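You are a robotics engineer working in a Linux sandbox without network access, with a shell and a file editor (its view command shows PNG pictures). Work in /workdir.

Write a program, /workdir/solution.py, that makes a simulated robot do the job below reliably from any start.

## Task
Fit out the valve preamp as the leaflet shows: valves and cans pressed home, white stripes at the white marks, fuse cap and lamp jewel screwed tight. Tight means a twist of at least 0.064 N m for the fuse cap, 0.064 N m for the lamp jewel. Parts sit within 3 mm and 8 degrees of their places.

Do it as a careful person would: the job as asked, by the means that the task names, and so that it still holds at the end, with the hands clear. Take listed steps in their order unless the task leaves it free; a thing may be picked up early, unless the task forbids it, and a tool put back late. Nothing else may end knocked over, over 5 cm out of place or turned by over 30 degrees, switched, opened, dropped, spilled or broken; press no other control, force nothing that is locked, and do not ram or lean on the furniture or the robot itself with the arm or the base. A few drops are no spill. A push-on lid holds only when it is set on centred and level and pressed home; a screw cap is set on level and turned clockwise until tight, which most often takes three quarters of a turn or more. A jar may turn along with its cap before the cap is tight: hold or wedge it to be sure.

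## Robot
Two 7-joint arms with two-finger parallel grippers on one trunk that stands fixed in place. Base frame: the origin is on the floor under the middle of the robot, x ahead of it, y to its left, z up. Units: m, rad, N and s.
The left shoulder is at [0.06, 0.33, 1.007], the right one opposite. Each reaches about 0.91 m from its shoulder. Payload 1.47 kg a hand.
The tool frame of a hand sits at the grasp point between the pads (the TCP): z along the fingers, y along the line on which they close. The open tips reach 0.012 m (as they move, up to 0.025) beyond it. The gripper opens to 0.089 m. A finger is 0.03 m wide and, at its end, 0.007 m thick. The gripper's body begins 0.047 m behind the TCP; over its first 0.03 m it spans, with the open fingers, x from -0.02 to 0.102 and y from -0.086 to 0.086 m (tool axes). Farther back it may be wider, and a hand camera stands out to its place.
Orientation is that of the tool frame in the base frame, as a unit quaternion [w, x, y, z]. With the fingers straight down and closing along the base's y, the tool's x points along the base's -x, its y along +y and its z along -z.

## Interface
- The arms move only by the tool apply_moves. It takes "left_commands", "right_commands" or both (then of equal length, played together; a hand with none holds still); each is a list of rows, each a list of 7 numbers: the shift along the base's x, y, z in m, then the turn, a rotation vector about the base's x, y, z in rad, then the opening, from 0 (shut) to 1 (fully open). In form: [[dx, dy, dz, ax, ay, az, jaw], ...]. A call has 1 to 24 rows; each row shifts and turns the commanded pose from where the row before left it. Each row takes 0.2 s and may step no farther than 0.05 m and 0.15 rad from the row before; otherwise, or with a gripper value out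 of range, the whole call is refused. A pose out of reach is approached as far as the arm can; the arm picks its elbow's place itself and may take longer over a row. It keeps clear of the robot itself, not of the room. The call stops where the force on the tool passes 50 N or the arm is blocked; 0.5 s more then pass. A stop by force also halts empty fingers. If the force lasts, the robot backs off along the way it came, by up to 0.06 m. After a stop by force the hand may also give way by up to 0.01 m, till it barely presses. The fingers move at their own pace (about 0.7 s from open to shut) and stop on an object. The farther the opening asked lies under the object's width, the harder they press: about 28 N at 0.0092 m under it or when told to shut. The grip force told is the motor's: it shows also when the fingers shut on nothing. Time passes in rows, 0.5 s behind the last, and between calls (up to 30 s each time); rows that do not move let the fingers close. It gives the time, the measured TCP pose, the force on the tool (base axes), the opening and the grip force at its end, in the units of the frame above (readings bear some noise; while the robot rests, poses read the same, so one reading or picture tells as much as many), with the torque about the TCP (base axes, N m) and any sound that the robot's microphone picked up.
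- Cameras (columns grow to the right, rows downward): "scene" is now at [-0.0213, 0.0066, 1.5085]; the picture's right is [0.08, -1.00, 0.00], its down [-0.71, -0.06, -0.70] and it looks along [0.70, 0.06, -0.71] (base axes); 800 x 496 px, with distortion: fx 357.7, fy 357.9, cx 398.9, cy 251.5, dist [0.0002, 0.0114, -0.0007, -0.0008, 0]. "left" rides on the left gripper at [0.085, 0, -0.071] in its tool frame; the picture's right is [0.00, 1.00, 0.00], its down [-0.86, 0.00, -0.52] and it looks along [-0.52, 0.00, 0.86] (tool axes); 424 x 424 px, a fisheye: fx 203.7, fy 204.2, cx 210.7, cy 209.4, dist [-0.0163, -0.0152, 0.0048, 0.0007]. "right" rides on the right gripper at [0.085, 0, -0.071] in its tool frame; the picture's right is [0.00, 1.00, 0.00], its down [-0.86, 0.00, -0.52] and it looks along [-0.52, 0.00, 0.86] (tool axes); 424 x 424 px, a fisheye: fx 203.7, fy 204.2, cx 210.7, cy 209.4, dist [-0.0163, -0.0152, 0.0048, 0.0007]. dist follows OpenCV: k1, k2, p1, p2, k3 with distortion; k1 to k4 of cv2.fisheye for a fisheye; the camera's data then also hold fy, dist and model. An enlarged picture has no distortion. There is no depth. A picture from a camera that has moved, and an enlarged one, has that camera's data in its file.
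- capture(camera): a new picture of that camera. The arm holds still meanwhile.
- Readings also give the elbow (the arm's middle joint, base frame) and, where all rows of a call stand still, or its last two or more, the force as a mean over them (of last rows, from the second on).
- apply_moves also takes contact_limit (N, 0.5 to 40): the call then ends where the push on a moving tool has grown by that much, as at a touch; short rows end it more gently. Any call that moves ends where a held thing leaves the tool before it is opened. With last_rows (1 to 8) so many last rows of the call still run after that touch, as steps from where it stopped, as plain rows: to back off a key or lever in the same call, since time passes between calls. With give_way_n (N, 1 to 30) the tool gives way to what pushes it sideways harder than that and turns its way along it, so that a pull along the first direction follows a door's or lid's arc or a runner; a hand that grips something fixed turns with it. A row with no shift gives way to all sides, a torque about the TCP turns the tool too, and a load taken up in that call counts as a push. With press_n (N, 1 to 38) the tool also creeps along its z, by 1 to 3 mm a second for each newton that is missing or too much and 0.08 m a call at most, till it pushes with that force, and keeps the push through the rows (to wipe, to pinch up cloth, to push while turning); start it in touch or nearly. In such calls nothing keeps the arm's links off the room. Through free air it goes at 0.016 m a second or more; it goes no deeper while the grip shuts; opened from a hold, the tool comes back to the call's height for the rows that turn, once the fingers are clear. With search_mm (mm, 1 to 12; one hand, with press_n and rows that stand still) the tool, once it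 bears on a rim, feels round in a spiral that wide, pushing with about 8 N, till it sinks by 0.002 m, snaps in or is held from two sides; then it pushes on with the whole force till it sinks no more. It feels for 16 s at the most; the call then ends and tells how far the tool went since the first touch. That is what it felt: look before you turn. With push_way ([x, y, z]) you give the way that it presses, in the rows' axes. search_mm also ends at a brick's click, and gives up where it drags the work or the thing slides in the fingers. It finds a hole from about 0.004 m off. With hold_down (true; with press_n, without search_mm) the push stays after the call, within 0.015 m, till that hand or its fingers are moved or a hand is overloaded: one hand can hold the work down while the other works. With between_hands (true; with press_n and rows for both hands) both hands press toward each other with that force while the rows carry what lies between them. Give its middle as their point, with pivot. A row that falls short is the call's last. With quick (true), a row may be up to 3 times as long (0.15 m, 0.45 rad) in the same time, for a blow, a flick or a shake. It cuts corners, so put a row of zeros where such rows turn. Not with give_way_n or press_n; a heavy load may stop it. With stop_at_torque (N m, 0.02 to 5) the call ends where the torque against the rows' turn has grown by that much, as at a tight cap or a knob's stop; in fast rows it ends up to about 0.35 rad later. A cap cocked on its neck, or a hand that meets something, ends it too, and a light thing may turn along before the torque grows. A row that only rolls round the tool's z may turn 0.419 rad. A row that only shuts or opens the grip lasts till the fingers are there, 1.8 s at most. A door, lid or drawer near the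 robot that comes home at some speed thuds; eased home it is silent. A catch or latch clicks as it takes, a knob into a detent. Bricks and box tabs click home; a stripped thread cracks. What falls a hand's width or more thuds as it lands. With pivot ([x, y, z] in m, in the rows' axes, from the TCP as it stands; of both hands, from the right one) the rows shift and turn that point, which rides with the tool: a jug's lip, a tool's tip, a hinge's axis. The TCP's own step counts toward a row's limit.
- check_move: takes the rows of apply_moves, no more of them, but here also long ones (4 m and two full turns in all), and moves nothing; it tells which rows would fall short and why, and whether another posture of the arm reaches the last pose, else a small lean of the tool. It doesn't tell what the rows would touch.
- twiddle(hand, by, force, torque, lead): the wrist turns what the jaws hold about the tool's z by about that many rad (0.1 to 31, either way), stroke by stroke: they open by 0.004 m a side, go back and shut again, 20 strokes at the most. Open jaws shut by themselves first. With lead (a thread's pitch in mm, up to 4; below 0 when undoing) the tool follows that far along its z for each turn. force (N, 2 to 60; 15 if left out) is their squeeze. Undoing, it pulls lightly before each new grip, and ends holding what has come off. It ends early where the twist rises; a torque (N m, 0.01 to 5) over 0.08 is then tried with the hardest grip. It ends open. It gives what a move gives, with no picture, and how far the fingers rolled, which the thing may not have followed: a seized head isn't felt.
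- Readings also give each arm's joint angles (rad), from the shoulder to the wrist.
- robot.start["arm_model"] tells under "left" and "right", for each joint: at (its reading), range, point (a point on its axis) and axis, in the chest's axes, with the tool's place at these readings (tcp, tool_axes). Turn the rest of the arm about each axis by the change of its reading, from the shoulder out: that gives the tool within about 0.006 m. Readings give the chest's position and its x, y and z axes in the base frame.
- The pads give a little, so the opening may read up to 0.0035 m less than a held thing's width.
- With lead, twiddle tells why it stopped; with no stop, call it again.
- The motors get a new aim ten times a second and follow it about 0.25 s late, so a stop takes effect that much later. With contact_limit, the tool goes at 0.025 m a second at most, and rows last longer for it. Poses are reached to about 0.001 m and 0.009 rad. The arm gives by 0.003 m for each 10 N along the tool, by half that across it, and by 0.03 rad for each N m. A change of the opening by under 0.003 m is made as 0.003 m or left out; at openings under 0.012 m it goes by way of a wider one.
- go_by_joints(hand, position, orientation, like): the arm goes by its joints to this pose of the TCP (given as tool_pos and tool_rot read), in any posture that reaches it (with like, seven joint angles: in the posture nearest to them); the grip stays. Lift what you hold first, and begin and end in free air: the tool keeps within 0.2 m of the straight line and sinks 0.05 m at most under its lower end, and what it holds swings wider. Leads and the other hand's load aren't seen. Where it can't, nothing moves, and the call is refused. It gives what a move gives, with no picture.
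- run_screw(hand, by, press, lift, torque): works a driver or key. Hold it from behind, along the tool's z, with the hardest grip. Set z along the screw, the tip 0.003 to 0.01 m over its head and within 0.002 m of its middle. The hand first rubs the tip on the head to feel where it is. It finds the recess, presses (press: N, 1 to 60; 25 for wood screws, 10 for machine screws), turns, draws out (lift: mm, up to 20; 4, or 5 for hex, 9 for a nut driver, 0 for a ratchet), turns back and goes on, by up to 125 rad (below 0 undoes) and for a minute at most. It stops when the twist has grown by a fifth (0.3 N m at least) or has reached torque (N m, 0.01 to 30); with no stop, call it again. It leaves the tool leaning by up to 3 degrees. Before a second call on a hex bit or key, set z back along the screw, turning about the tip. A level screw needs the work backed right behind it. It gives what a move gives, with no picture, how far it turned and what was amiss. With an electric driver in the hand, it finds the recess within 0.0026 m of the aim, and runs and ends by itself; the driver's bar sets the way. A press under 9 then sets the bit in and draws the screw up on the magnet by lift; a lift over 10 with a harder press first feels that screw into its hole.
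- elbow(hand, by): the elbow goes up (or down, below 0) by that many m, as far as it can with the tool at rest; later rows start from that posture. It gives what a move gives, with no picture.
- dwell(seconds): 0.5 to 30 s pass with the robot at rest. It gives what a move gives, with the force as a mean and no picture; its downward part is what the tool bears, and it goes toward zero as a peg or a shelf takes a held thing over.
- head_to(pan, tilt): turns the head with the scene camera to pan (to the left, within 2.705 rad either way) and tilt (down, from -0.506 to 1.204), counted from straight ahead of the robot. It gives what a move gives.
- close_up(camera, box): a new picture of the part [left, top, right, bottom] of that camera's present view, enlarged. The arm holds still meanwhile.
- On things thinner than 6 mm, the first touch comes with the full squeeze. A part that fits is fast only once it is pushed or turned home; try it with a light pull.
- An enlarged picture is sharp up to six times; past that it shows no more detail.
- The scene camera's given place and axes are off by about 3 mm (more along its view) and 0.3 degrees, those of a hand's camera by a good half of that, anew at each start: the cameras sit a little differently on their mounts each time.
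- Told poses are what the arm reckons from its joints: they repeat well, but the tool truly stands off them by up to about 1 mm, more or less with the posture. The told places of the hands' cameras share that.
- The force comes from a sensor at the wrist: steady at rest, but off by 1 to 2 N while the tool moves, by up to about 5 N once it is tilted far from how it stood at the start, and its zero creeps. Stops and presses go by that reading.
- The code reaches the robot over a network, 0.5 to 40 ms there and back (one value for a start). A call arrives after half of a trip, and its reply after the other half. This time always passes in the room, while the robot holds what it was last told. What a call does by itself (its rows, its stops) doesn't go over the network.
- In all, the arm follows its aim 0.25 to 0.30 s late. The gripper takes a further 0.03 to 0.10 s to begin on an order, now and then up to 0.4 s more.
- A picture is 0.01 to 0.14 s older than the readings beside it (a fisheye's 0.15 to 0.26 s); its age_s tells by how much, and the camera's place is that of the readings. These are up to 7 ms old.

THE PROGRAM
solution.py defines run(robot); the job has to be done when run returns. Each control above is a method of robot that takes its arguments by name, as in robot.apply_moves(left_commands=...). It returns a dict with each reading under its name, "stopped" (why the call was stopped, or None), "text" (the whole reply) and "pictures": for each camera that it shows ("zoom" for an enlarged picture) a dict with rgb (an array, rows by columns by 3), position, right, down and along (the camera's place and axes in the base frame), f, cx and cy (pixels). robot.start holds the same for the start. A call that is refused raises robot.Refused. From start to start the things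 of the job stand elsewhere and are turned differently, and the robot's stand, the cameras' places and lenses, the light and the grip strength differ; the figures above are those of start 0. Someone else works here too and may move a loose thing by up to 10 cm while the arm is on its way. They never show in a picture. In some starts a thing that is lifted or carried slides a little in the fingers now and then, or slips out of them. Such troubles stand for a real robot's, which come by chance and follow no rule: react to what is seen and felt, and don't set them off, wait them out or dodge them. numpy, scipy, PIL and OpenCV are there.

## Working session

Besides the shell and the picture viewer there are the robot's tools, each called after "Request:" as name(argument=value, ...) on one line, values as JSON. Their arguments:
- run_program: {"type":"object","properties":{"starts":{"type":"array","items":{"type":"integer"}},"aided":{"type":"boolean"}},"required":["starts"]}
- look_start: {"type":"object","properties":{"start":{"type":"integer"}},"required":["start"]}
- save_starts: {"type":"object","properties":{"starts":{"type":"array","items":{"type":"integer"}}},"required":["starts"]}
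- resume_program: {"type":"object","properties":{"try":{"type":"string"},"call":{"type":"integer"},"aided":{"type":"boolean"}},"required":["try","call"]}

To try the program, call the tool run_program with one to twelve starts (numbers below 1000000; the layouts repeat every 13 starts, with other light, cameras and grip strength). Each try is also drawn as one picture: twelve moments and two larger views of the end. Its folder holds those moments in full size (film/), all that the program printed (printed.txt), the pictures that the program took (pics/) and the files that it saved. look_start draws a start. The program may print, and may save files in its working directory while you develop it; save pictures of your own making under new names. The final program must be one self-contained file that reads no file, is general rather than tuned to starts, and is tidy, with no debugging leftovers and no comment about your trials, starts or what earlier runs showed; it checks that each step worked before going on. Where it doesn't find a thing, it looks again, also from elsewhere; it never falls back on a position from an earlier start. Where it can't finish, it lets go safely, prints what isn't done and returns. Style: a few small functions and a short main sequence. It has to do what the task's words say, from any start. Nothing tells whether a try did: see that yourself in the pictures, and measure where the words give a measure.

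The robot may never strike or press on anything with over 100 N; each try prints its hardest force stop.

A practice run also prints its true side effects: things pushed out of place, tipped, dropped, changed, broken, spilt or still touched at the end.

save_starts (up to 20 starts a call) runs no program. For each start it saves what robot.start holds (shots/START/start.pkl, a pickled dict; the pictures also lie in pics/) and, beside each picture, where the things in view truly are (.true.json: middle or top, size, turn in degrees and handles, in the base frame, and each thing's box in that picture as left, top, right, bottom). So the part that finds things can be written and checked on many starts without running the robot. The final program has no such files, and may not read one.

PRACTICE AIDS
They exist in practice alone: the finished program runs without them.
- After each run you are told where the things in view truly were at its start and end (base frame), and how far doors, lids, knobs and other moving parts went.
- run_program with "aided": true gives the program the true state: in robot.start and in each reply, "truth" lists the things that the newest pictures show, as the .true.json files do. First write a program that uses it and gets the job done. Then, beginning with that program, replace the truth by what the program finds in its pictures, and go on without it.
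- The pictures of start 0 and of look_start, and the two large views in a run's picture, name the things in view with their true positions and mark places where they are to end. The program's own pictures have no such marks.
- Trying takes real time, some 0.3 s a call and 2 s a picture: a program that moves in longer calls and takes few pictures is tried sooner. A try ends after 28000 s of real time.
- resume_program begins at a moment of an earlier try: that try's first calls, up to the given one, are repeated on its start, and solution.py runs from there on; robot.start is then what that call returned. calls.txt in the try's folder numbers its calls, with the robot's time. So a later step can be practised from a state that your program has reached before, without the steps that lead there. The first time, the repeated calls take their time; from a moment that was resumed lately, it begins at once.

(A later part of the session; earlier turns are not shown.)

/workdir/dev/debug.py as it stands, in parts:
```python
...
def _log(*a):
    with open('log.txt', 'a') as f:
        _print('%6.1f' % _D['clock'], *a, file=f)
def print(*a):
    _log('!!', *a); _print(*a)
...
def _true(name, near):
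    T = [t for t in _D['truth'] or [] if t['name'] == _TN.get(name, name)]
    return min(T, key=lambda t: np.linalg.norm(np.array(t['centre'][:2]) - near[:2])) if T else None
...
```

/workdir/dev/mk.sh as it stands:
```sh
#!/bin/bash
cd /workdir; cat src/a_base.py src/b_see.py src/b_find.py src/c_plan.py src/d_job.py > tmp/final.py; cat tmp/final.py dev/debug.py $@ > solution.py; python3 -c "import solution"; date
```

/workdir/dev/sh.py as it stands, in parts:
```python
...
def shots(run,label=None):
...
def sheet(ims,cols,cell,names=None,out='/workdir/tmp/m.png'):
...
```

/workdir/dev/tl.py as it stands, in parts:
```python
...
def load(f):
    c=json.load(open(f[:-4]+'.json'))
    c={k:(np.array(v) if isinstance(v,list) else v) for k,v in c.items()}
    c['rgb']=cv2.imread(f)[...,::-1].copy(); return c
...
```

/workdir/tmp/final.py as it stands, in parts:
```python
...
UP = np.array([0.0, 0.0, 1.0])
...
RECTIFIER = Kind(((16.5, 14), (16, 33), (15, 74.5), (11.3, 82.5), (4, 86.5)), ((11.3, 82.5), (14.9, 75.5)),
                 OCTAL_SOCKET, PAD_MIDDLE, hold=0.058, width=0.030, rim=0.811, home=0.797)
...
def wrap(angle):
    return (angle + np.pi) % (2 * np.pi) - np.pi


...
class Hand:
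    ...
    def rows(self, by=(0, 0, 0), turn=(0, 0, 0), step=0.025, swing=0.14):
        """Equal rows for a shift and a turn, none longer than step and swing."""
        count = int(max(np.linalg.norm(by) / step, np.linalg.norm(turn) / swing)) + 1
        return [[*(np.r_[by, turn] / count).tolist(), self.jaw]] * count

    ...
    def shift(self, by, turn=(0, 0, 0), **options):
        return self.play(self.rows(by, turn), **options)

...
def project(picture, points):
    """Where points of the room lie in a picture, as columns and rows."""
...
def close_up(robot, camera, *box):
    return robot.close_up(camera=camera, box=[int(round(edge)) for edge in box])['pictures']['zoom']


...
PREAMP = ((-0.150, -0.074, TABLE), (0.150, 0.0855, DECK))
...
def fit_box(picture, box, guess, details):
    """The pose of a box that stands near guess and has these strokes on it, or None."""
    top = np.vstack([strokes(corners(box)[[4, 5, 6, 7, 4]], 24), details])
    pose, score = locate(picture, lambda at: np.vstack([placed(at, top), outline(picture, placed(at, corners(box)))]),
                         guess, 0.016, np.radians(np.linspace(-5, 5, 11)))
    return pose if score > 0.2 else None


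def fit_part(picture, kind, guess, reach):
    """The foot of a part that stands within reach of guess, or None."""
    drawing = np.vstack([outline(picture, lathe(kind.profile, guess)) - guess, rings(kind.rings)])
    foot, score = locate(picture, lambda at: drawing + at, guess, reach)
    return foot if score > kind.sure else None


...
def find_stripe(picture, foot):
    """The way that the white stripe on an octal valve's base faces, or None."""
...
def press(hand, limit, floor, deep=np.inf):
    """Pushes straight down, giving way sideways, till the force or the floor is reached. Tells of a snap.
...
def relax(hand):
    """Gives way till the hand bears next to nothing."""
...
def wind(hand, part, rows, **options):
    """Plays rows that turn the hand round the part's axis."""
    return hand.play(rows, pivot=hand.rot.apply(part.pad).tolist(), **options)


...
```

View /workdir/tmp/m107.png

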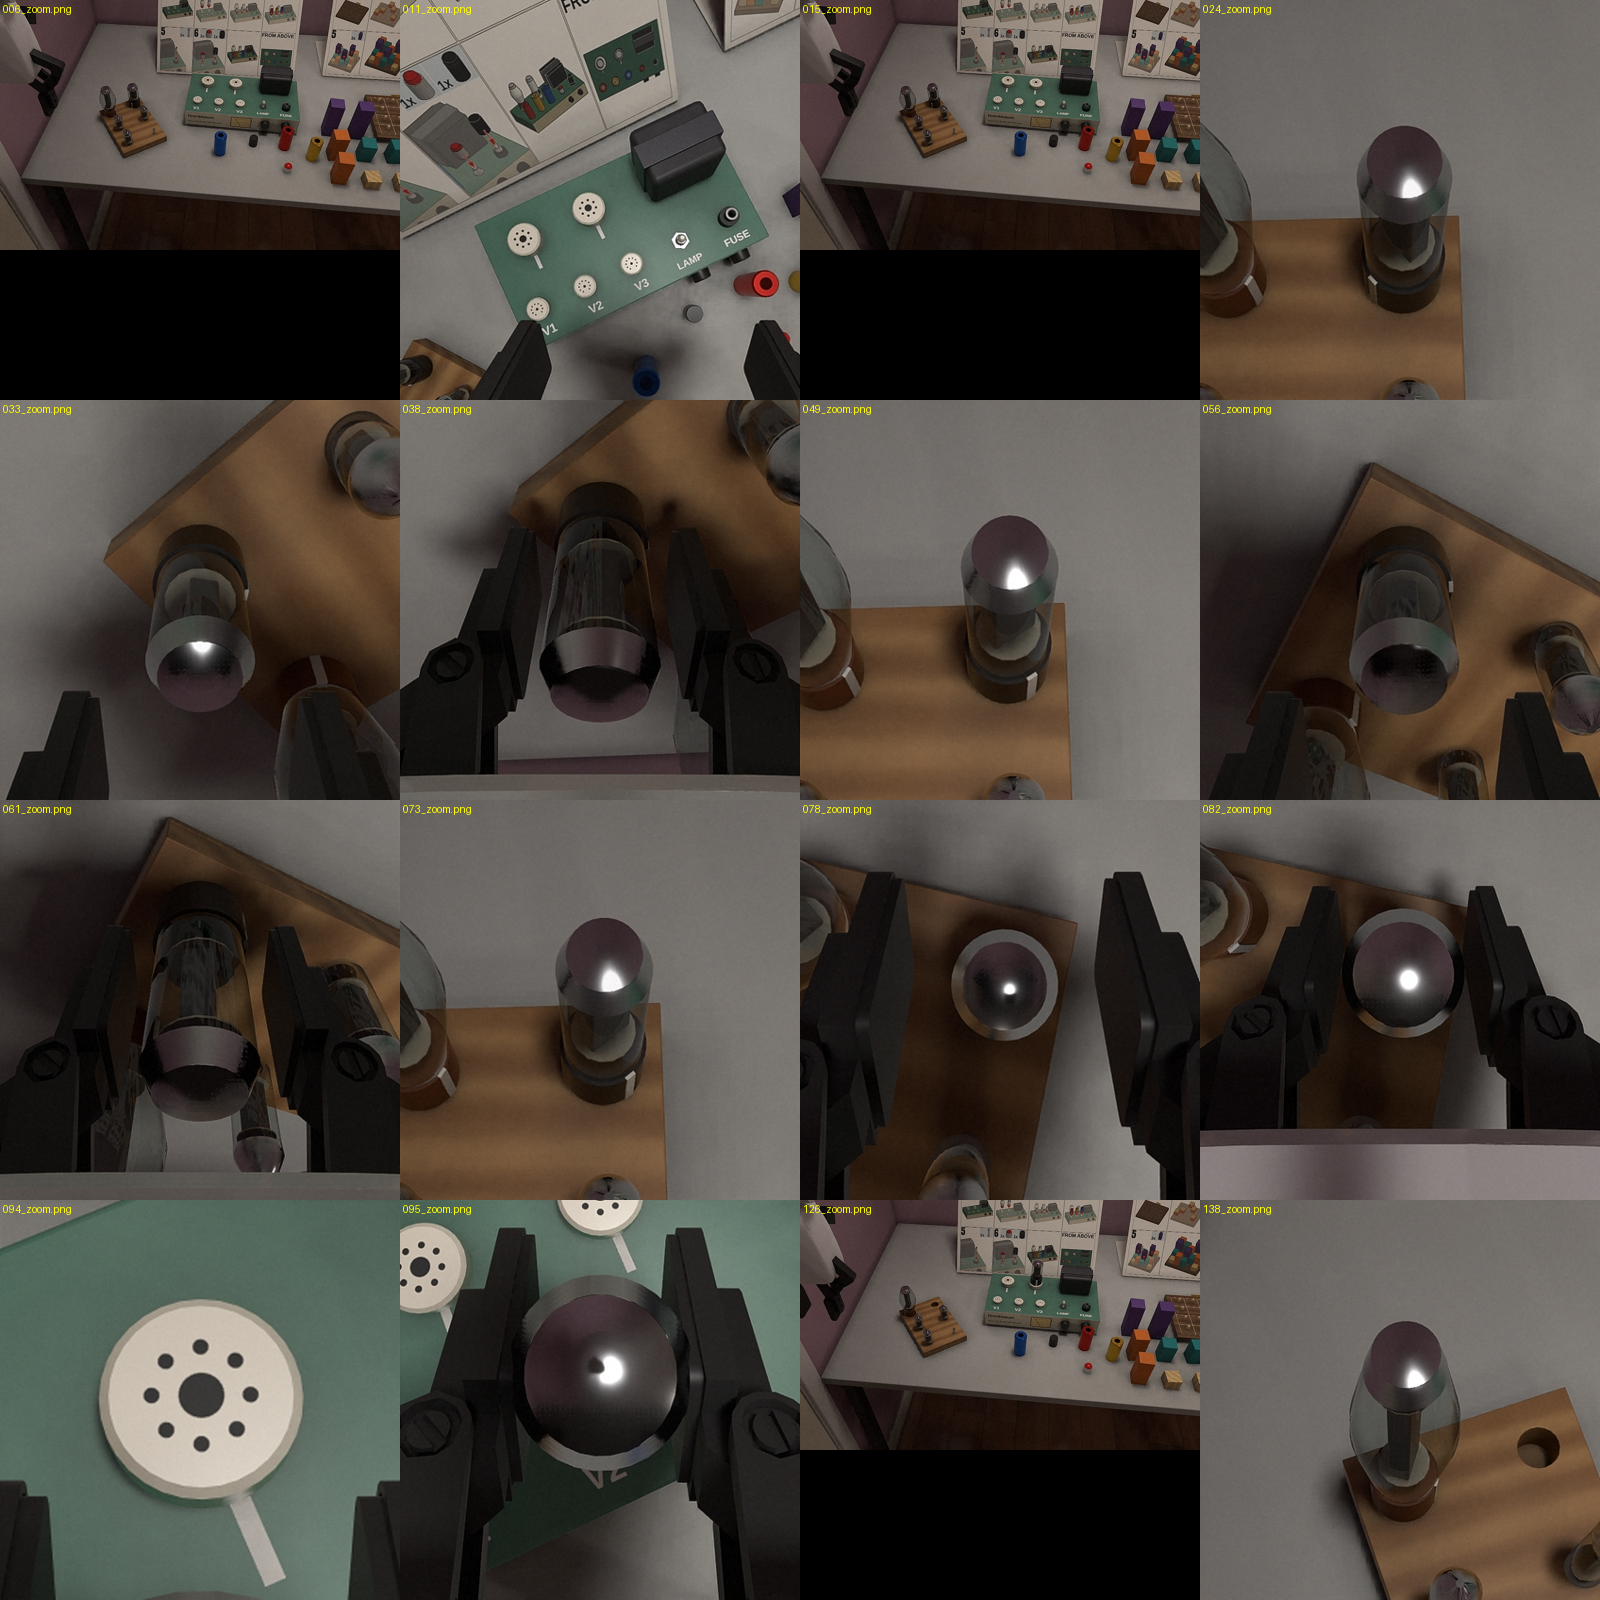

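```bash
cd /workdir && cat > dev/only2.py <<'E'


_kit = kit
_insist = insist
def insist(bench, name, step):
    if name == 'valve V3': return False
    return _insist(bench, name, step)
E
bash dev/mk.sh dev/only2.py; awk '{print $1,$2,$4}' runs/038_start112/calls.txt | awk '$3=="close_up"{printf "%s@%s ",$1,$2}'; echo; ls runs/038_start112/pics | grep png | tr '\n' ' '
```

```text
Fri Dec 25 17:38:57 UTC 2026
5@6.8 9@12.4 12@15.7 23@28.4 31@37.5 35@42.5 44@54.7 51@62.6 55@68.5 65@80.1 69@83.5 73@88.5 83@98.9 84@99.0 110@125.9 116@134.9 122@141.0 126@146.4 135@160.1 141@166.1 145@171.6 154@185.2 160@191.2 164@196.7 173@210.3 179@216.2 183@221.7 191@231.8 198@239.1 202@244.6 208@252.2 209@252.3 232@275.9 238@283.8 242@288.3 248@294.6 249@294.7 272@319.1 280@328.5 284@333.1 291@341.3 292@341.4 315@364.4 321@372.1 325@376.7 331@383.5 332@383.6 352@404.4 358@412.9 362@417.5 369@425.4 370@425.5 391@449.5 399@458.9 403@463.5 414@476.1 415@476.1 437@502.4 443@510.8 447@515.3 454@522.9 455@523.0 475@547.2 482@557.7 486@562.0 493@570.9 494@571.0 509@589.0 516@598.0 520@602.6 527@609.7 528@609.8 769@1042.3 776@1050.7 780@1055.3 783@1057.4 788@1063.8 795@1073.5 799@1079.0 810@1091.0 811@1091.1 
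000_left.png 000_right.png 000_scene.png 006_zoom.png 011_zoom.png 014_zoom.png 027_zoom.png 037_zoom.png 042_zoom.png 053_zoom.png 062_zoom.png 067_zoom.png 079_zoom.png 083_zoom.png 088_zoom.png 100_zoom.png 101_zoom.png 131_zoom.png 138_zoom.png 145_zoom.png 150_zoom.png 160_zoom.png 167_zoom.png 172_zoom.png 182_zoom.png 188_zoom.png 193_zoom.png 203_zoom.png 210_zoom.png 214_zoom.png 223_zoom.png 231_zoom.png 235_zoom.png 242_zoom.png 243_zoom.png 267_zoom.png 274_zoom.png 278_zoom.png 284_zoom.png 285_zoom.png 310_zoom.png 318_zoom.png 323_zoom.png 330_zoom.png 331_zoom.png 355_zoom.png 362_zoom.png 366_zoom.png 372_zoom.png 373_zoom.png 394_zoom.png 401_zoom.png 405_zoom.png 412_zoom.png 413_zoom.png 435_zoom.png 444_zoom.png 448_zoom.png 459_zoom.png 460_zoom.png 483_zoom.png 490_zoom.png 494_zoom.png 501_zoom.png 502_zoom.png 523_zoom.png 530_zoom.png 535_zoom.png 542_zoom.png 543_zoom.png 558_zoom.png 566_zoom.png 570_zoom.png 577_zoom.png 578_zoom.png 829_zoom.png 836_zoom.png 840_zoom.png 843_zoom.png 848_zoom.png 856_zoom.png 860_zoom.png 871_zoom.png 872_zoom.png 
```

Request:
run_program(starts=[107], aided=true)

```text
start 107: the program ran to its end; ended at 249 s after 205 calls; force stops 0; side effects: none; picture: runs/039_start107/film.png
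truly, at the start (base frame, m): valve preamp middle [0.782, -0.044, 0.797], turned -91.0 degrees; output valve middle [0.717, 0.312, 0.799], turned 0.0 degrees; rectifier valve middle [0.758, 0.254, 0.789], turned -105.0 degrees; small valve middle [0.705, 0.215, 0.782], turned -55.0 degrees; small valve middle [0.663, 0.274, 0.782], turned -55.0 degrees; small valve middle [0.614, 0.239, 0.782], turned -55.0 degrees; shield can middle [0.661, -0.159, 0.772], turned -92.0 degrees; shield can middle [0.631, -0.226, 0.772], turned -109.0 degrees; shield can middle [0.626, 0.007, 0.772], turned -89.0 degrees; fuse cap middle [0.661, -0.078, 0.753], turned -56.0 degrees; lamp jewel middle [0.583, -0.162, 0.752], turned -85.0 degrees; door lever middle [0.339, 0.522, 1.021], turned to -0.0 degrees (shut 0.0, open 40.0); valve holder middle [0.687, 0.247, 0.75], turned -55.0 degrees; tall block middle [0.57, -0.282, 0.78], turned -94.0 degrees
truly, at the end (base frame, m): valve preamp middle [0.782, -0.044, 0.797], turned -91.0 degrees; fuse middle [0.66, 0.186, 0.761], turned -54.0 degrees; output valve middle [0.824, 0.055, 0.851], turned -95.0 degrees; rectifier valve middle [0.823, -0.023, 0.84], turned -93.0 degrees; small valve middle [0.708, 0.222, 0.782], turned -54.0 degrees; small valve middle [0.666, 0.279, 0.782], turned -53.0 degrees; small valve middle [0.618, 0.244, 0.782], turned -53.0 degrees; shield can middle [0.661, -0.159, 0.772], turned -92.0 degrees; shield can middle [0.631, -0.226, 0.772], turned -109.0 degrees; shield can middle [0.626, 0.007, 0.772], turned -89.0 degrees; fuse cap middle [0.661, -0.078, 0.753], turned -56.0 degrees; lamp jewel middle [0.583, -0.162, 0.752], turned -85.0 degrees; door lever middle [0.339, 0.522, 1.021], turned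 to -0.0 degrees (shut 0.0, open 40.0); door middle [0.05, 0.522, 0.999], turned to 0.0 degrees (shut 0.0, open 100.0); tall block middle [0.57, -0.282, 0.78], turned -94.0 degrees; short block middle [0.563, -0.356, 0.755], turned -86.0 degrees
truly, parts that move: door lever turns from 0 (shut) to 40 (open) degrees: -0 at the start, -0 to -0 on the way, -0 at the end; door turns from 0 (shut) to 100 (open) degrees: 0 at the start, 0 to 0 on the way, 0 at the end
Not done: valve V3, valve V2, valve V1, red can, yellow can, blue can, fuse, lamp jewel, fuse cap
```

```bash
cd /workdir && grep -v -E "^ *[0-9.]+ {6,}" runs/039_start107/log.txt | cut -c1-190; grep -E "^ *[0-9.]+ {6,}" runs/039_start107/log.txt | head -30 | cut -c1-120
```

```text
   0.0 mount [ 86.9  -0.4 -72.6] 0.8160636851770221
   0.0 mount [ 84.6  -1.9 -70.5] 0.7693265271373781
   7.7   survey amp [ 0.7856 -0.044  -1.599 ] holder [ 0.6911  0.2487 -0.9538] [('red', [664.0, -158.0]), ('yellow', [635.0, -226.0]), ('blue', [630.0, 8.0]), ('lamp', [586.0, -162.0]), ('fu
  13.1 align [-4.3  0.9  0. ] 0.5975385783228161
  13.1 == rectifier call 9
  16.4   survey amp [ 0.7814 -0.043  -1.5974] holder [ 0.6868  0.2496 -0.9538] [('red', [660.0, -157.0]), ('yellow', [630.0, -225.0]), ('blue', [626.0, 9.0]), ('lamp', [582.0, -161.0]), ('fu
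  16.4   grip left [ 45.  49. -25.] 
  21.0    ELBOW face_mark/carry [0.0609, 0.349, 1.304] [0.4974, 0.2359, 1.0076] [0.607, -0.201, -0.321, 2.161, -0.201, 1.061, 0.716]
  22.2    UNLIKE [ 1.01  0.08 -0.7   2.09 -0.27  0.81  0.98] [0.808, 0.079, -0.492, 2.084, -0.284, 0.822, 0.991]
  27.0    face_mark fit score 0.52 [ 0.2 -1.6] TRUE-is [-0.4 -0.5  0. ] tilt 0 yaw -105.0
  27.0   stripe 168.8 ('TRUE', 165)
  27.0   sweep [-101.   -6.] tilt 0
  35.4    take fit score 0.57 [-0.4  0.3] TRUE-is [ 0.  -0.8  0. ] tilt 0 yaw -105.0
  40.4    take fit score 0.55 [0.1 0.5] TRUE-is [-0.1 -1.4  0. ] tilt 0 yaw -105.0
  53.9    face_mark fit score 0.52 [ 2.6 -0.1] TRUE-is [ 0.3 -1.2  0. ] tilt 0 yaw -21.0
  53.9   stripe -112.7 ('TRUE', -111)
  57.4    take fit score 0.81 [-0.4 -0.8] TRUE-is [ 0.7 -0.5  0. ] tilt 0 yaw -21.0
  62.4    take fit score 0.72 [-0.  -0.1] TRUE-is [ 0.7 -0.3  0. ] tilt 0 yaw -21.0
  71.8   seat score 0.73 [-0.  -0.5]
  71.8   held [-1.1 -0.5 -0.9 -0. ] score 0.57 w 0.0287 ('TRUE', array([-0.2, -0.2, -0.7]), 'tilt', 1, 'yaw-amp', -1)
  88.4    SOUND heard: snap
  96.2 == output valve call 83
 100.8   survey amp [ 0.7813 -0.043  -1.5976] holder [ 0.6887  0.2502 -0.9514] [('red', [660.0, -157.0]), ('yellow', [630.0, -225.0]), ('blue', [626.0, 9.0]), ('lamp', [582.0, -161.0]), ('fu
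 100.8   grip left [ 35.  -1. -20.] 
 105.5    ELBOW face_mark/carry [0.0042, 0.3491, 1.2992] [0.4679, 0.2861, 1.0076] [0.236, -0.374, -0.112, 2.349, -0.063, 0.97, 0.328]
 109.5    UNLIKE [ 1.18 -0.01 -1.06  2.41 -0.49  0.34  0.84] [0.853, -0.003, -0.731, 2.407, -0.476, 0.342, 0.824]
 113.8    face_mark fit score 0.50 [-0.4 -1.9] TRUE-is [ 0.2 -0.5  0. ] tilt 0 yaw 1.0
 113.8   stripe None ('TRUE', -89)
 113.8   sweep [-56.  54.] tilt 0
 119.2    take fit score 0.47 [-0.9  0.3] TRUE-is [ 1.1 -0.9  0. ] tilt 0 yaw 1.0
 124.6    take fit score 0.45 [-0.2  0.7] TRUE-is [ 1.3 -1.5  0. ] tilt 0 yaw 1.0
 136.3    face_mark fit score 0.50 [1.5 2.3] TRUE-is [-0.2 -0.8  0. ] tilt 0 yaw 101.0
 136.3   stripe None ('TRUE', 11)
 136.3   sweep [-56.  54.] tilt 0
 142.6    take fit score 0.49 [-0.9  0.3] TRUE-is [ 0.7 -1.1  0. ] tilt 0 yaw 101.0
 148.0    take fit score 0.46 [-0.4  0.9] TRUE-is [ 1.1 -2.   0. ] tilt 0 yaw 101.0
 159.7    face_mark fit score 0.51 [1.6 1.1] TRUE-is [-0.5 -1.1  0. ] tilt 0 yaw -160.0
 159.7   stripe None ('TRUE', 110)
 159.7   sweep [-56.  54.] tilt 0
 165.0    take fit score 0.48 [-0.8 -0.1] TRUE-is [ 0.3 -1.   0. ] tilt 0 yaw -160.0
 170.6    take fit score 0.41 [-0.7  1.2] TRUE-is [ 1.  -2.1  0. ] tilt 0 yaw -160.0
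 182.3    face_mark fit score 0.50 [1.5 0.3] TRUE-is [ 0.5 -0.4  0. ] tilt 0 yaw -59.0
 182.3   stripe -149.9 ('TRUE', -149)
 182.3   sweep [-11.  14.] tilt 0
 188.3    take fit score 0.57 [-0.8 -0.3] TRUE-is [ 1.3 -0.1  0. ] tilt 0 yaw -59.0
 193.7    take fit score 0.47 [-1.  -0.5] TRUE-is [2.3 0.3 0. ] tilt 0 yaw -59.0
 204.1    face_mark fit score 0.50 [2.4 0. ] TRUE-is [-0.2 -0.7  0. ] tilt 0 yaw -73.0
 204.1   stripe -162.8 ('TRUE', -163)
 210.1    take fit score 0.64 [-0.4  0.1] TRUE-is [ 0.3 -0.8  0. ] tilt 0 yaw -73.0
 215.5    take fit score 0.61 [-0.2 -0.2] TRUE-is [ 0.4 -0.6  0. ] tilt 0 yaw -73.0
 222.0   seat score 0.75 [ 0.  -0.1]
 222.0   held [-1.2 -0.2 -0.8  0.2] score 0.61 w 0.043 ('TRUE', array([ 0.2, -0.3, -0.3]), 'tilt', 0, 'yaw-amp', -3)
 237.7    SOUND heard: snap
 248.9 !! Not done: valve V3, valve V2, valve V1, red can, yellow can, blue can, fuse, lamp jewel, fuse cap
 248.9 END
  77.6        press z 871.2 [-0.2  0.   0. ] Mz 0.02 w 0.0287 az -20
  78.4        press z 869.3 [ 0.  -0.1  0.1] Mz 0.03 w 0.0287 az -20
  79.2        press z 868.5 [ 0.8 -0.6  1.2] Mz 0.03 w 0.0287 az -20
  79.9        press z 868.0 [ 2.1 -1.3  3. ] Mz 0.03 w 0.0287 az -20
  80.7        press z 867.3 [-1.4  0.5  4.8] Mz 0.04 w 0.0287 az -20
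  81.5        press z 866.6 [-2.9  1.3  7. ] Mz 0.03 w 0.0287 az -20
  82.2        press z 863.2 [-0.2 -0.5  6. ] Mz 0.04 w 0.0287 az -20
  83.0        press z 863.1 [-1.   0.   8.7] Mz 0.05 w 0.0287 az -20
  83.8        press z 862.7 [-2.1  0.7 10.9] Mz 0.03 w 0.0287 az -20
  84.6        press z 862.3 [-1.7  1.  12. ] Mz 0.05 w 0.0287 az -20
  85.3        press z 862.0 [-2.2  0.5 14.1] Mz 0.06 w 0.0287 az -20
  86.1        press z 861.5 [-1.4  0.8 16.5] Mz 0.05 w 0.0287 az -20
  86.9        press z 861.2 [ 0.7 -0.1 17.6] Mz 0.01 w 0.0287 az -20
  87.6        press z 861.0 [-0.2  0.2 20. ] Mz 0.03 w 0.0287 az -20
  88.4        press z 857.2 [ 4.9 -2.1 18.7] Mz 0.01 w 0.0283 az -20
  89.2        relax z 857.2 [10.1 -5.1  4.7] Mz 0.02 w 0.0283 az -20
  90.0        relax z 857.1 [ 6.2 -3.3  2.8] Mz 0.08 w 0.0283 az -20
  90.7        relax z 857.1 [ 3.9 -2.   1.4] Mz 0.02 w 0.0283 az -20
  91.5        relax z 857.1 [ 2.2 -2.2  1.1] Mz 0.02 w 0.0283 az -20
  93.1        relax z 857.0 [-2.9 -0.7 -2.5] Mz 0.07 w 0.0283 az -20
  93.8        relax z 857.0 [-0.8 -0.6 -2.9] Mz -0.03 w 0.0283 az -20
 226.8        press z 880.7 [-0.1  0.1  0.1] Mz 0.0 w 0.043 az -20
 227.6        press z 878.4 [-0.1  0.  -0.5] Mz 0.01 w 0.043 az -20
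 229.2        press z 877.2 [-0.3 -0.1  2.2] Mz 0.03 w 0.043 az -20
 230.0        press z 876.8 [-0.3 -0.6  3.4] Mz 0.03 w 0.043 az -20
 230.7        press z 876.3 [-1.5  0.3  5.4] Mz 0.04 w 0.043 az -20
 231.5        press z 875.6 [-0.3 -0.3  6.7] Mz 0.01 w 0.043 az -20
 232.3        press z 872.3 [0.2 0.  6.4] Mz 0.03 w 0.043 az -20
 233.1        press z 872.2 [-1.3  0.3  9.1] Mz 0.01 w 0.043 az -20
 233.8        press z 871.8 [-1.7  0.3 11.2] Mz 0.02 w 0.043 az -20
```

```bash
cd /workdir && sed -n 528,770p runs/038_start112/calls.txt | awk '{printf "%s:%.0f ", $1, $2-p; p=$2}'; echo; cat dev/l.sh; cat dev/sh.py
```

```text
528:610 529:1 530:1 531:2 532:1 533:1 534:1 535:1 536:1 537:1 538:3 539:2 540:1 541:4 542:2 543:1 544:3 545:2 546:1 547:3 548:2 549:1 550:3 551:2 552:1 553:3 554:2 555:1 556:4 557:2 558:1 559:3 560:2 561:1 562:3 563:2 564:1 565:3 566:2 567:1 568:3 569:2 570:1 571:3 572:2 573:1 574:3 575:2 576:1 577:3 578:2 579:1 580:3 581:2 582:1 583:3 584:2 585:1 586:3 587:2 588:1 589:4 590:2 591:1 592:3 593:2 594:1 595:4 596:2 597:1 598:3 599:2 600:1 601:3 602:2 603:1 604:3 605:2 606:1 607:3 608:2 609:1 610:3 611:2 612:1 613:3 614:2 615:1 616:3 617:2 618:1 619:3 620:2 621:1 622:3 623:2 624:1 625:3 626:2 627:1 628:3 629:2 630:1 631:3 632:2 633:1 634:3 635:2 636:1 637:3 638:2 639:1 640:3 641:2 642:1 643:3 644:2 645:1 646:3 647:2 648:1 649:3 650:2 651:1 652:3 653:2 654:1 655:3 656:2 657:1 658:3 659:2 660:1 661:3 662:2 663:1 664:3 665:2 666:1 667:3 668:2 669:1 670:3 671:2 672:1 673:3 674:2 675:1 676:3 677:2 678:1 679:3 680:2 681:1 682:3 683:2 684:1 685:3 686:2 687:1 688:3 689:2 690:1 691:3 692:2 693:1 694:3 695:2 696:1 697:3 698:2 699:1 700:3 701:2 702:1 703:3 704:2 705:1 706:3 707:2 708:1 709:3 710:2 711:1 712:3 713:2 714:1 715:3 716:2 717:1 718:3 719:2 720:1 721:3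 722:2 723:1 724:3 725:2 726:1 727:3 728:2 729:1 730:3 731:2 732:1 733:3 734:2 735:1 736:3 737:2 738:1 739:3 740:2 741:1 742:3 743:2 744:1 745:3 746:2 747:1 748:3 749:2 750:1 751:3 752:2 753:1 754:3 755:2 756:1 757:3 758:2 759:1 760:3 761:2 762:3 763:1 764:1 765:2 766:2 767:2 768:2 769:0 770:2 
#!/bin/bash
# l.sh run [all]
d=$(ls -d /workdir/runs/$1* | tail -1)
if [ -z "$2" ]; then grep -v -E "^ *[0-9.]+ {5,}(press|relax|plug|screw|regrip|is_fast|is_tight)" $d/log.txt; else cat $d/log.txt; fi | sed "s/; the commanded pose is now the measured one//; s/ (right hand)//; s/ (left hand)//; s/the torque grew by the amount asked/TORQUE/; s/  */ /g" | cut -c1-170
import pickle,cv2,numpy as np
def shots(run,label=None):
    out=[]
    with open(f'/workdir/runs/{run}/shots.pkl','rb') as f:
        while True:
            try: s=pickle.load(f)
            except EOFError: break
            out+= s if isinstance(s,list) else [s]
    for i,s in enumerate(out): s['n']=i; s['run']=run; s['truth']=s['reply'].get('truth') or []
    out=[s for s in out if label is None or s['label'] in label]
    for s in out: s['picture']['rgb']=cv2.imdecode(s['picture']['rgb'],1)
    return out
def sheet(ims,cols,cell,names=None,out='/workdir/tmp/m.png'):
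    o=[]
    for k,im in enumerate(ims):
        s=cell/max(im.shape[:2]); im=cv2.resize(np.ascontiguousarray(im[...,::-1]),None,fx=s,fy=s,interpolation=cv2.INTER_AREA if s<1 else cv2.INTER_CUBIC)
        if names: cv2.putText(im,names[k],(3,13),0,0.42,(0,255,255),1)
        o.append(im)
    H=max(i.shape[0] for i in o); o=[cv2.copyMakeBorder(i,0,H-i.shape[0],0,cell-i.shape[1],0) for i in o]
    while len(o)%cols: o.append(np.zeros_like(o[0]))
    cv2.imwrite(out,np.vstack([np.hstack(o[i:i+cols]) for i in range(0,len(o),cols)]))
```

```bash
cd /workdir && cp tmp/final.py tmp/fin.py && cat > dev/off.py <<'E'
import sys,json; sys.path.insert(0,'/workdir/tmp')
import numpy as np, cv2
from fin import *
def pic(run,n):
    f=f'/workdir/runs/{run}/pics/{n:03d}_zoom'
    p={k:(np.array(v) if isinstance(v,list) else v) for k,v in json.load(open(f+'.json')).items()}
    p['rgb']=cv2.imread(f+'.png')[...,::-1].copy(); return p
def az(p): return np.degrees(np.arctan2(p['right'][1],p['right'][0])+np.pi/2)
E
python3 - <<'E'
import sys; sys.path.insert(0,'/workdir/dev')
from off import *
R='038_start107'
for n in (24,49,73):
    p=pic(R,n); foot=fit_part(p,RECTIFIER,np.array([.758,.254,.746]),.012); print(n,foot,np.degrees(wrap(find_stripe(p,foot))),az(p))
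for n in (33,38,56,61,78,82,94,95): print(n,az(pic(R,n)))
p=pic(R,11); print(fit_box(p,PREAMP,np.array([.782,-.044,-1.59]),np.zeros((0,2,3))))
E
```

```text
24 [0.75569696 0.25279305 0.746     ] 170.28304682779546 33.9316125791571
49 [0.75777766 0.25426872 0.746     ] -113.960927040285 34.10483252390995
73 [0.75742005 0.25392291 0.746     ] -109.05928038360253 34.17476494041557
33 264.8880513110921
38 264.88234444442634
56 -26.147402295172277
61 -26.13459145468107
78 48.863658692658866
82 48.871742469863094
94 -24.443006441712072
95 -24.443006441712072
[ 0.77931118 -0.04572836 -1.58211496]
```

```bash
cd /workdir && python3 - <<'E'
import pickle,glob,re,numpy as np
out=[]
for d in sorted(glob.glob('runs/0[23]*')):
    try: f=open(d+'/shots.pkl','rb')
    except: continue
    last={}
    while True:
        try: s=pickle.load(f)
        except EOFError: break
        for q in (s if isinstance(s,list) else [s]):
            T={t['name']:t for t in q['reply'].get('truth') or []}
            if 'valve preamp' in T:
                for n in('rectifier valve','output valve'):
                    if n in T and T[n]['centre'][2]>.835 and T[n]['centre'][2]<.853: last[n]=T[n]['yaw']-T['valve preamp']['yaw']
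    held={}
    part=''
    for l in open(d+'/log.txt'):
        if ' == ' in l: part=l.split('== ')[1][:4]
        m=re.search(r"yaw-amp', (-?\d+)",l)
        if m and part in('rect','outp'): held[part]=int(m[1])
    out.append((d[5:],last.get('rectifier valve'),held.get('rect'),last.get('output valve'),held.get('outp')))
print(' | '.join(f"{o[0].replace('_start','_')} r{o[1]}/{o[2]} o{o[3]}/{o[4]}" for o in out if o[1] is not None).replace('.0',''))
v=np.array([x for o in out for x in (o[1],o[3]) if x is not None]); print(len(v),np.unique(v,return_counts=True))
E
```

```text
022_6 r0/0 o-1/-1 | 023_7 r1/0 o0/0 | 023_8 r2/2 o0/1 | 023_9 r0/0 oNone/-1 | 024_22 r1/1 o-1/1 | 024_23 r2/3 o1/0 | 024_24 r0/-1 o0/0 | 024_25 r-1/0 o-1/0 | 024_26 r-2/-1 o-2/0 | 024_27 r0/0 o0/0 | 024_28 r0/0 o0/0 | 024_29 r1/1 o-1/-1 | 025_35 r1/0 o1/0 | 025_36 r2/1 o3/2 | 025_37 r1/1 o0/0 | 025_38 r0/0 o-1/-1 | 025_39 r0/0 o-1/-1 | 025_40 r-3/-3 o0/-1 | 025_41 r0/0 o0/0 | 025_42 r1/2 o-2/-1 | 027_43 r0/1 o0/1 | 027_44 r2/2 o1/1 | 027_45 r0/0 o0/0 | 027_46 r3/0 o-4/-3 | 027_47 r-1/0 o-1/-1 | 027_48 r-1/-2 o-1/0 | 027_49 r-1/0 o0/1 | 027_50 r0/0 oNone/27 | 027_51 r-1/0 o-1/0 | 027_52 r0/1 o0/0 | 032_50 r0/0 o0/0 | 033_43 r0/0 o1/1 | 033_45 r0/0 o-1/-1 | 033_48 r0/0 o-1/-1 | 033_52 r0/0 o-3/0 | 033_53 r-1/0 o-1/-1 | 033_54 r0/0 o0/0 | 033_55 r0/1 o-1/0 | 033_56 r-2/-2 o0/1 | 034_57 r0/0 o-5/-4 | 034_59 r0/0 o-6/-2 | 034_60 r-1/0 o-2/-1 | 034_62 r1/0 o0/0 | 034_63 r2/1 o0/0 | 034_64 r5/0 o0/0 | 036_62 r1/0 o0/0 | 037_44 r3/3 o0/0 | 037_65 r-1/0 o0/1 | 037_66 r1/1 o0/0 | 037_67 r0/0 o0/0 | 037_68 r3/2 o0/0 | 037_72 r0/0 o0/-1 | 037_73 r0/0 o-1/-1 | 039_107 r-2/-1 oNone/-3
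105 (array([-6., -5., -4., -3., -2., -1.,  0.,  1.,  2.,  3.,  5.]), array([ 1,  1,  1,  2,  6, 22, 49, 13,  5,  4,  1]))
```

```bash
cd /workdir && python3 - <<'E'
import sys,glob; sys.path.insert(0,'/workdir/dev')
from off import *
from sh import sheet
R='038_start107'
foot=np.array([.823,-.023,.797])
ims=[];names=[]
for f in sorted(glob.glob(f'runs/{R}/pics/*_zoom.png')):
    n=int(f.split('/')[-1][:3])
    if n<100: continue
    p=pic(R,n); c=project(p,foot+[-.017,0,.02]); h,w=p['rgb'].shape[:2]
    if 0<c[0]<w and 0<c[1]<h and (foot-p['position'])@p['along']>0:
        r=int(.03*p['f']/np.linalg.norm(foot-p['position']))
        ims.append(cv2.getRectSubPix(p['rgb'],(2*r,2*r),tuple(map(float,c)))); s=find_stripe(p,foot)
        names.append(f'{n} {s and round(np.degrees(wrap(s)))}')
print(names); sheet(ims,6,250,names)
E
```

```text
['126 -178', '256 -177', '297 -178', '339 -177', '379 -177', '411 -177', '454 -177', '498 -177', '536 -179', '571 -179', '784 -180']
```

View /workdir/tmp/m.png

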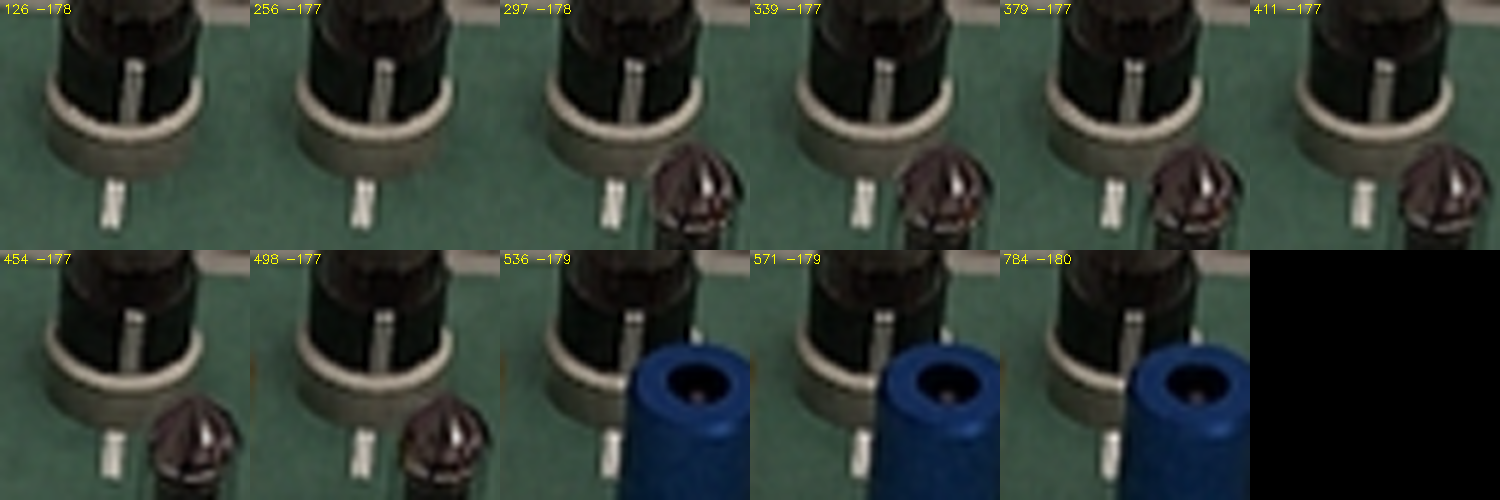

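```bash
cd /workdir && cat > dev/exp_key.py <<'E'


_fm = face_mark
def face_mark(bench, hand, room, turn):
    return _fm(bench, hand, room, turn) + np.radians(11 if room.part.name == 'rectifier' else -16)
def _rep(tag, hand, part):
    hand.robot.close_up(camera='scene', box=[250, 100, 550, 300])
    t = _true(part.name, part.foot); a = _true('valve preamp', part.foot)
    _log('EXP', tag, t and (t['centre'], t['yaw'], t['tilt']), a and (a['centre'], a['yaw'], a['tilt']), hand.pos, hand.force, hand.twist, 'az %.1f' % np.degrees(hand.azimuth))
_lg = let_go
def let_go(hand, part):
    if part.fitted and part.keyed:
        _rep('seated', hand, part)
        if part.name == 'rectifier':
            for i in range(8):
                wind(hand, part, hand.rows(turn=-0.025 * UP)); _rep('twist', hand, part)
                if abs(hand.twist) > 0.35: break
            relax(hand); _rep('relaxed', hand, part)
        else:
            for i in range(14):
                hand.shift(0.002 * UP); _rep('pull', hand, part)
                if hand.force[2] < -25: break
            press(hand, 32, 0.85); _rep('pressed', hand, part)
    _lg(hand, part)
    if part.fitted: _rep('let go', hand, part)
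_insist = insist
def insist(bench, name, step):
    if name == 'valve V3': return False
    return _insist(bench, name, step)
E
bash dev/mk.sh dev/exp_key.py
```

```text
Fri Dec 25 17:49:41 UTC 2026
```

Request:
run_program(starts=[104], aided=true)

```text
start 104: the program ran to its end; ended at 261 s after 269 calls; force stops 0; side effects: none; picture: runs/040_start104/film.png
truly, at the start (base frame, m): valve preamp middle [0.772, 0.011, 0.797], turned -93.0 degrees; output valve middle [0.744, 0.297, 0.799], turned -62.0 degrees; rectifier valve middle [0.712, 0.233, 0.789], turned -167.0 degrees; small valve middle [0.653, 0.263, 0.782], turned -117.0 degrees; small valve middle [0.685, 0.327, 0.782], turned -117.0 degrees; small valve middle [0.632, 0.354, 0.782], turned -117.0 degrees; shield can middle [0.641, -0.139, 0.772], turned -56.0 degrees; shield can middle [0.754, -0.201, 0.772], turned -79.0 degrees; shield can middle [0.636, 0.002, 0.772], turned -104.0 degrees; fuse cap middle [0.644, -0.083, 0.753], turned -116.0 degrees; lamp jewel middle [0.591, -0.06, 0.752], turned -52.0 degrees; door lever middle [0.339, 0.522, 1.021], turned to -0.0 degrees (shut 0.0, open 40.0); tall block middle [0.57, -0.282, 0.78], turned -94.0 degrees; tall block middle [0.643, -0.282, 0.78], turned -87.0 degrees; short block middle [0.563, -0.356, 0.755], turned -86.0 degrees; extra tall block middle [0.727, -0.278, 0.792], turned -94.0 degrees
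truly, at the end (base frame, m): valve preamp middle [0.772, 0.011, 0.797], turned -93.0 degrees; fuse middle [0.599, 0.29, 0.761], turned -117.0 degrees; output valve middle [0.815, 0.11, 0.856], turned -109.0 degrees; rectifier valve middle [0.814, 0.031, 0.84], turned -93.0 degrees; small valve middle [0.652, 0.262, 0.782], turned -117.0 degrees; small valve middle [0.685, 0.326, 0.782], turned -117.0 degrees; small valve middle [0.632, 0.354, 0.782], turned -117.0 degrees; shield can middle [0.641, -0.139, 0.772], turned -56.0 degrees; shield can middle [0.754, -0.201, 0.772], turned -79.0 degrees; shield can middle [0.636, 0.002, 0.772], turned -104.0 degrees; fuse cap middle [0.644, -0.083, 0.753], turned -116.0 degrees; lamp jewel middle [0.591, -0.06, 0.752], turned -52.0 degrees; door lever middle [0.339, 0.522, 1.021], turned to -0.0 degrees (shut 0.0, open 40.0); door middle [0.05, 0.522, 0.999], turned to 0.0 degrees (shut 0.0, open 100.0); tall block middle [0.57, -0.282, 0.78], turned -94.0 degrees; short block middle [0.563, -0.356, 0.755], turned -86.0 degrees
truly, parts that move: door lever turns from 0 (shut) to 40 (open) degrees: -0 at the start, -0 to -0 on the way, -0 at the end; door turns from 0 (shut) to 100 (open) degrees: 0 at the start, 0 to 0 on the way, 0 at the end
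Not done: valve V3, valve V2, valve V1, red can, yellow can, blue can, fuse, lamp jewel, fuse cap
```

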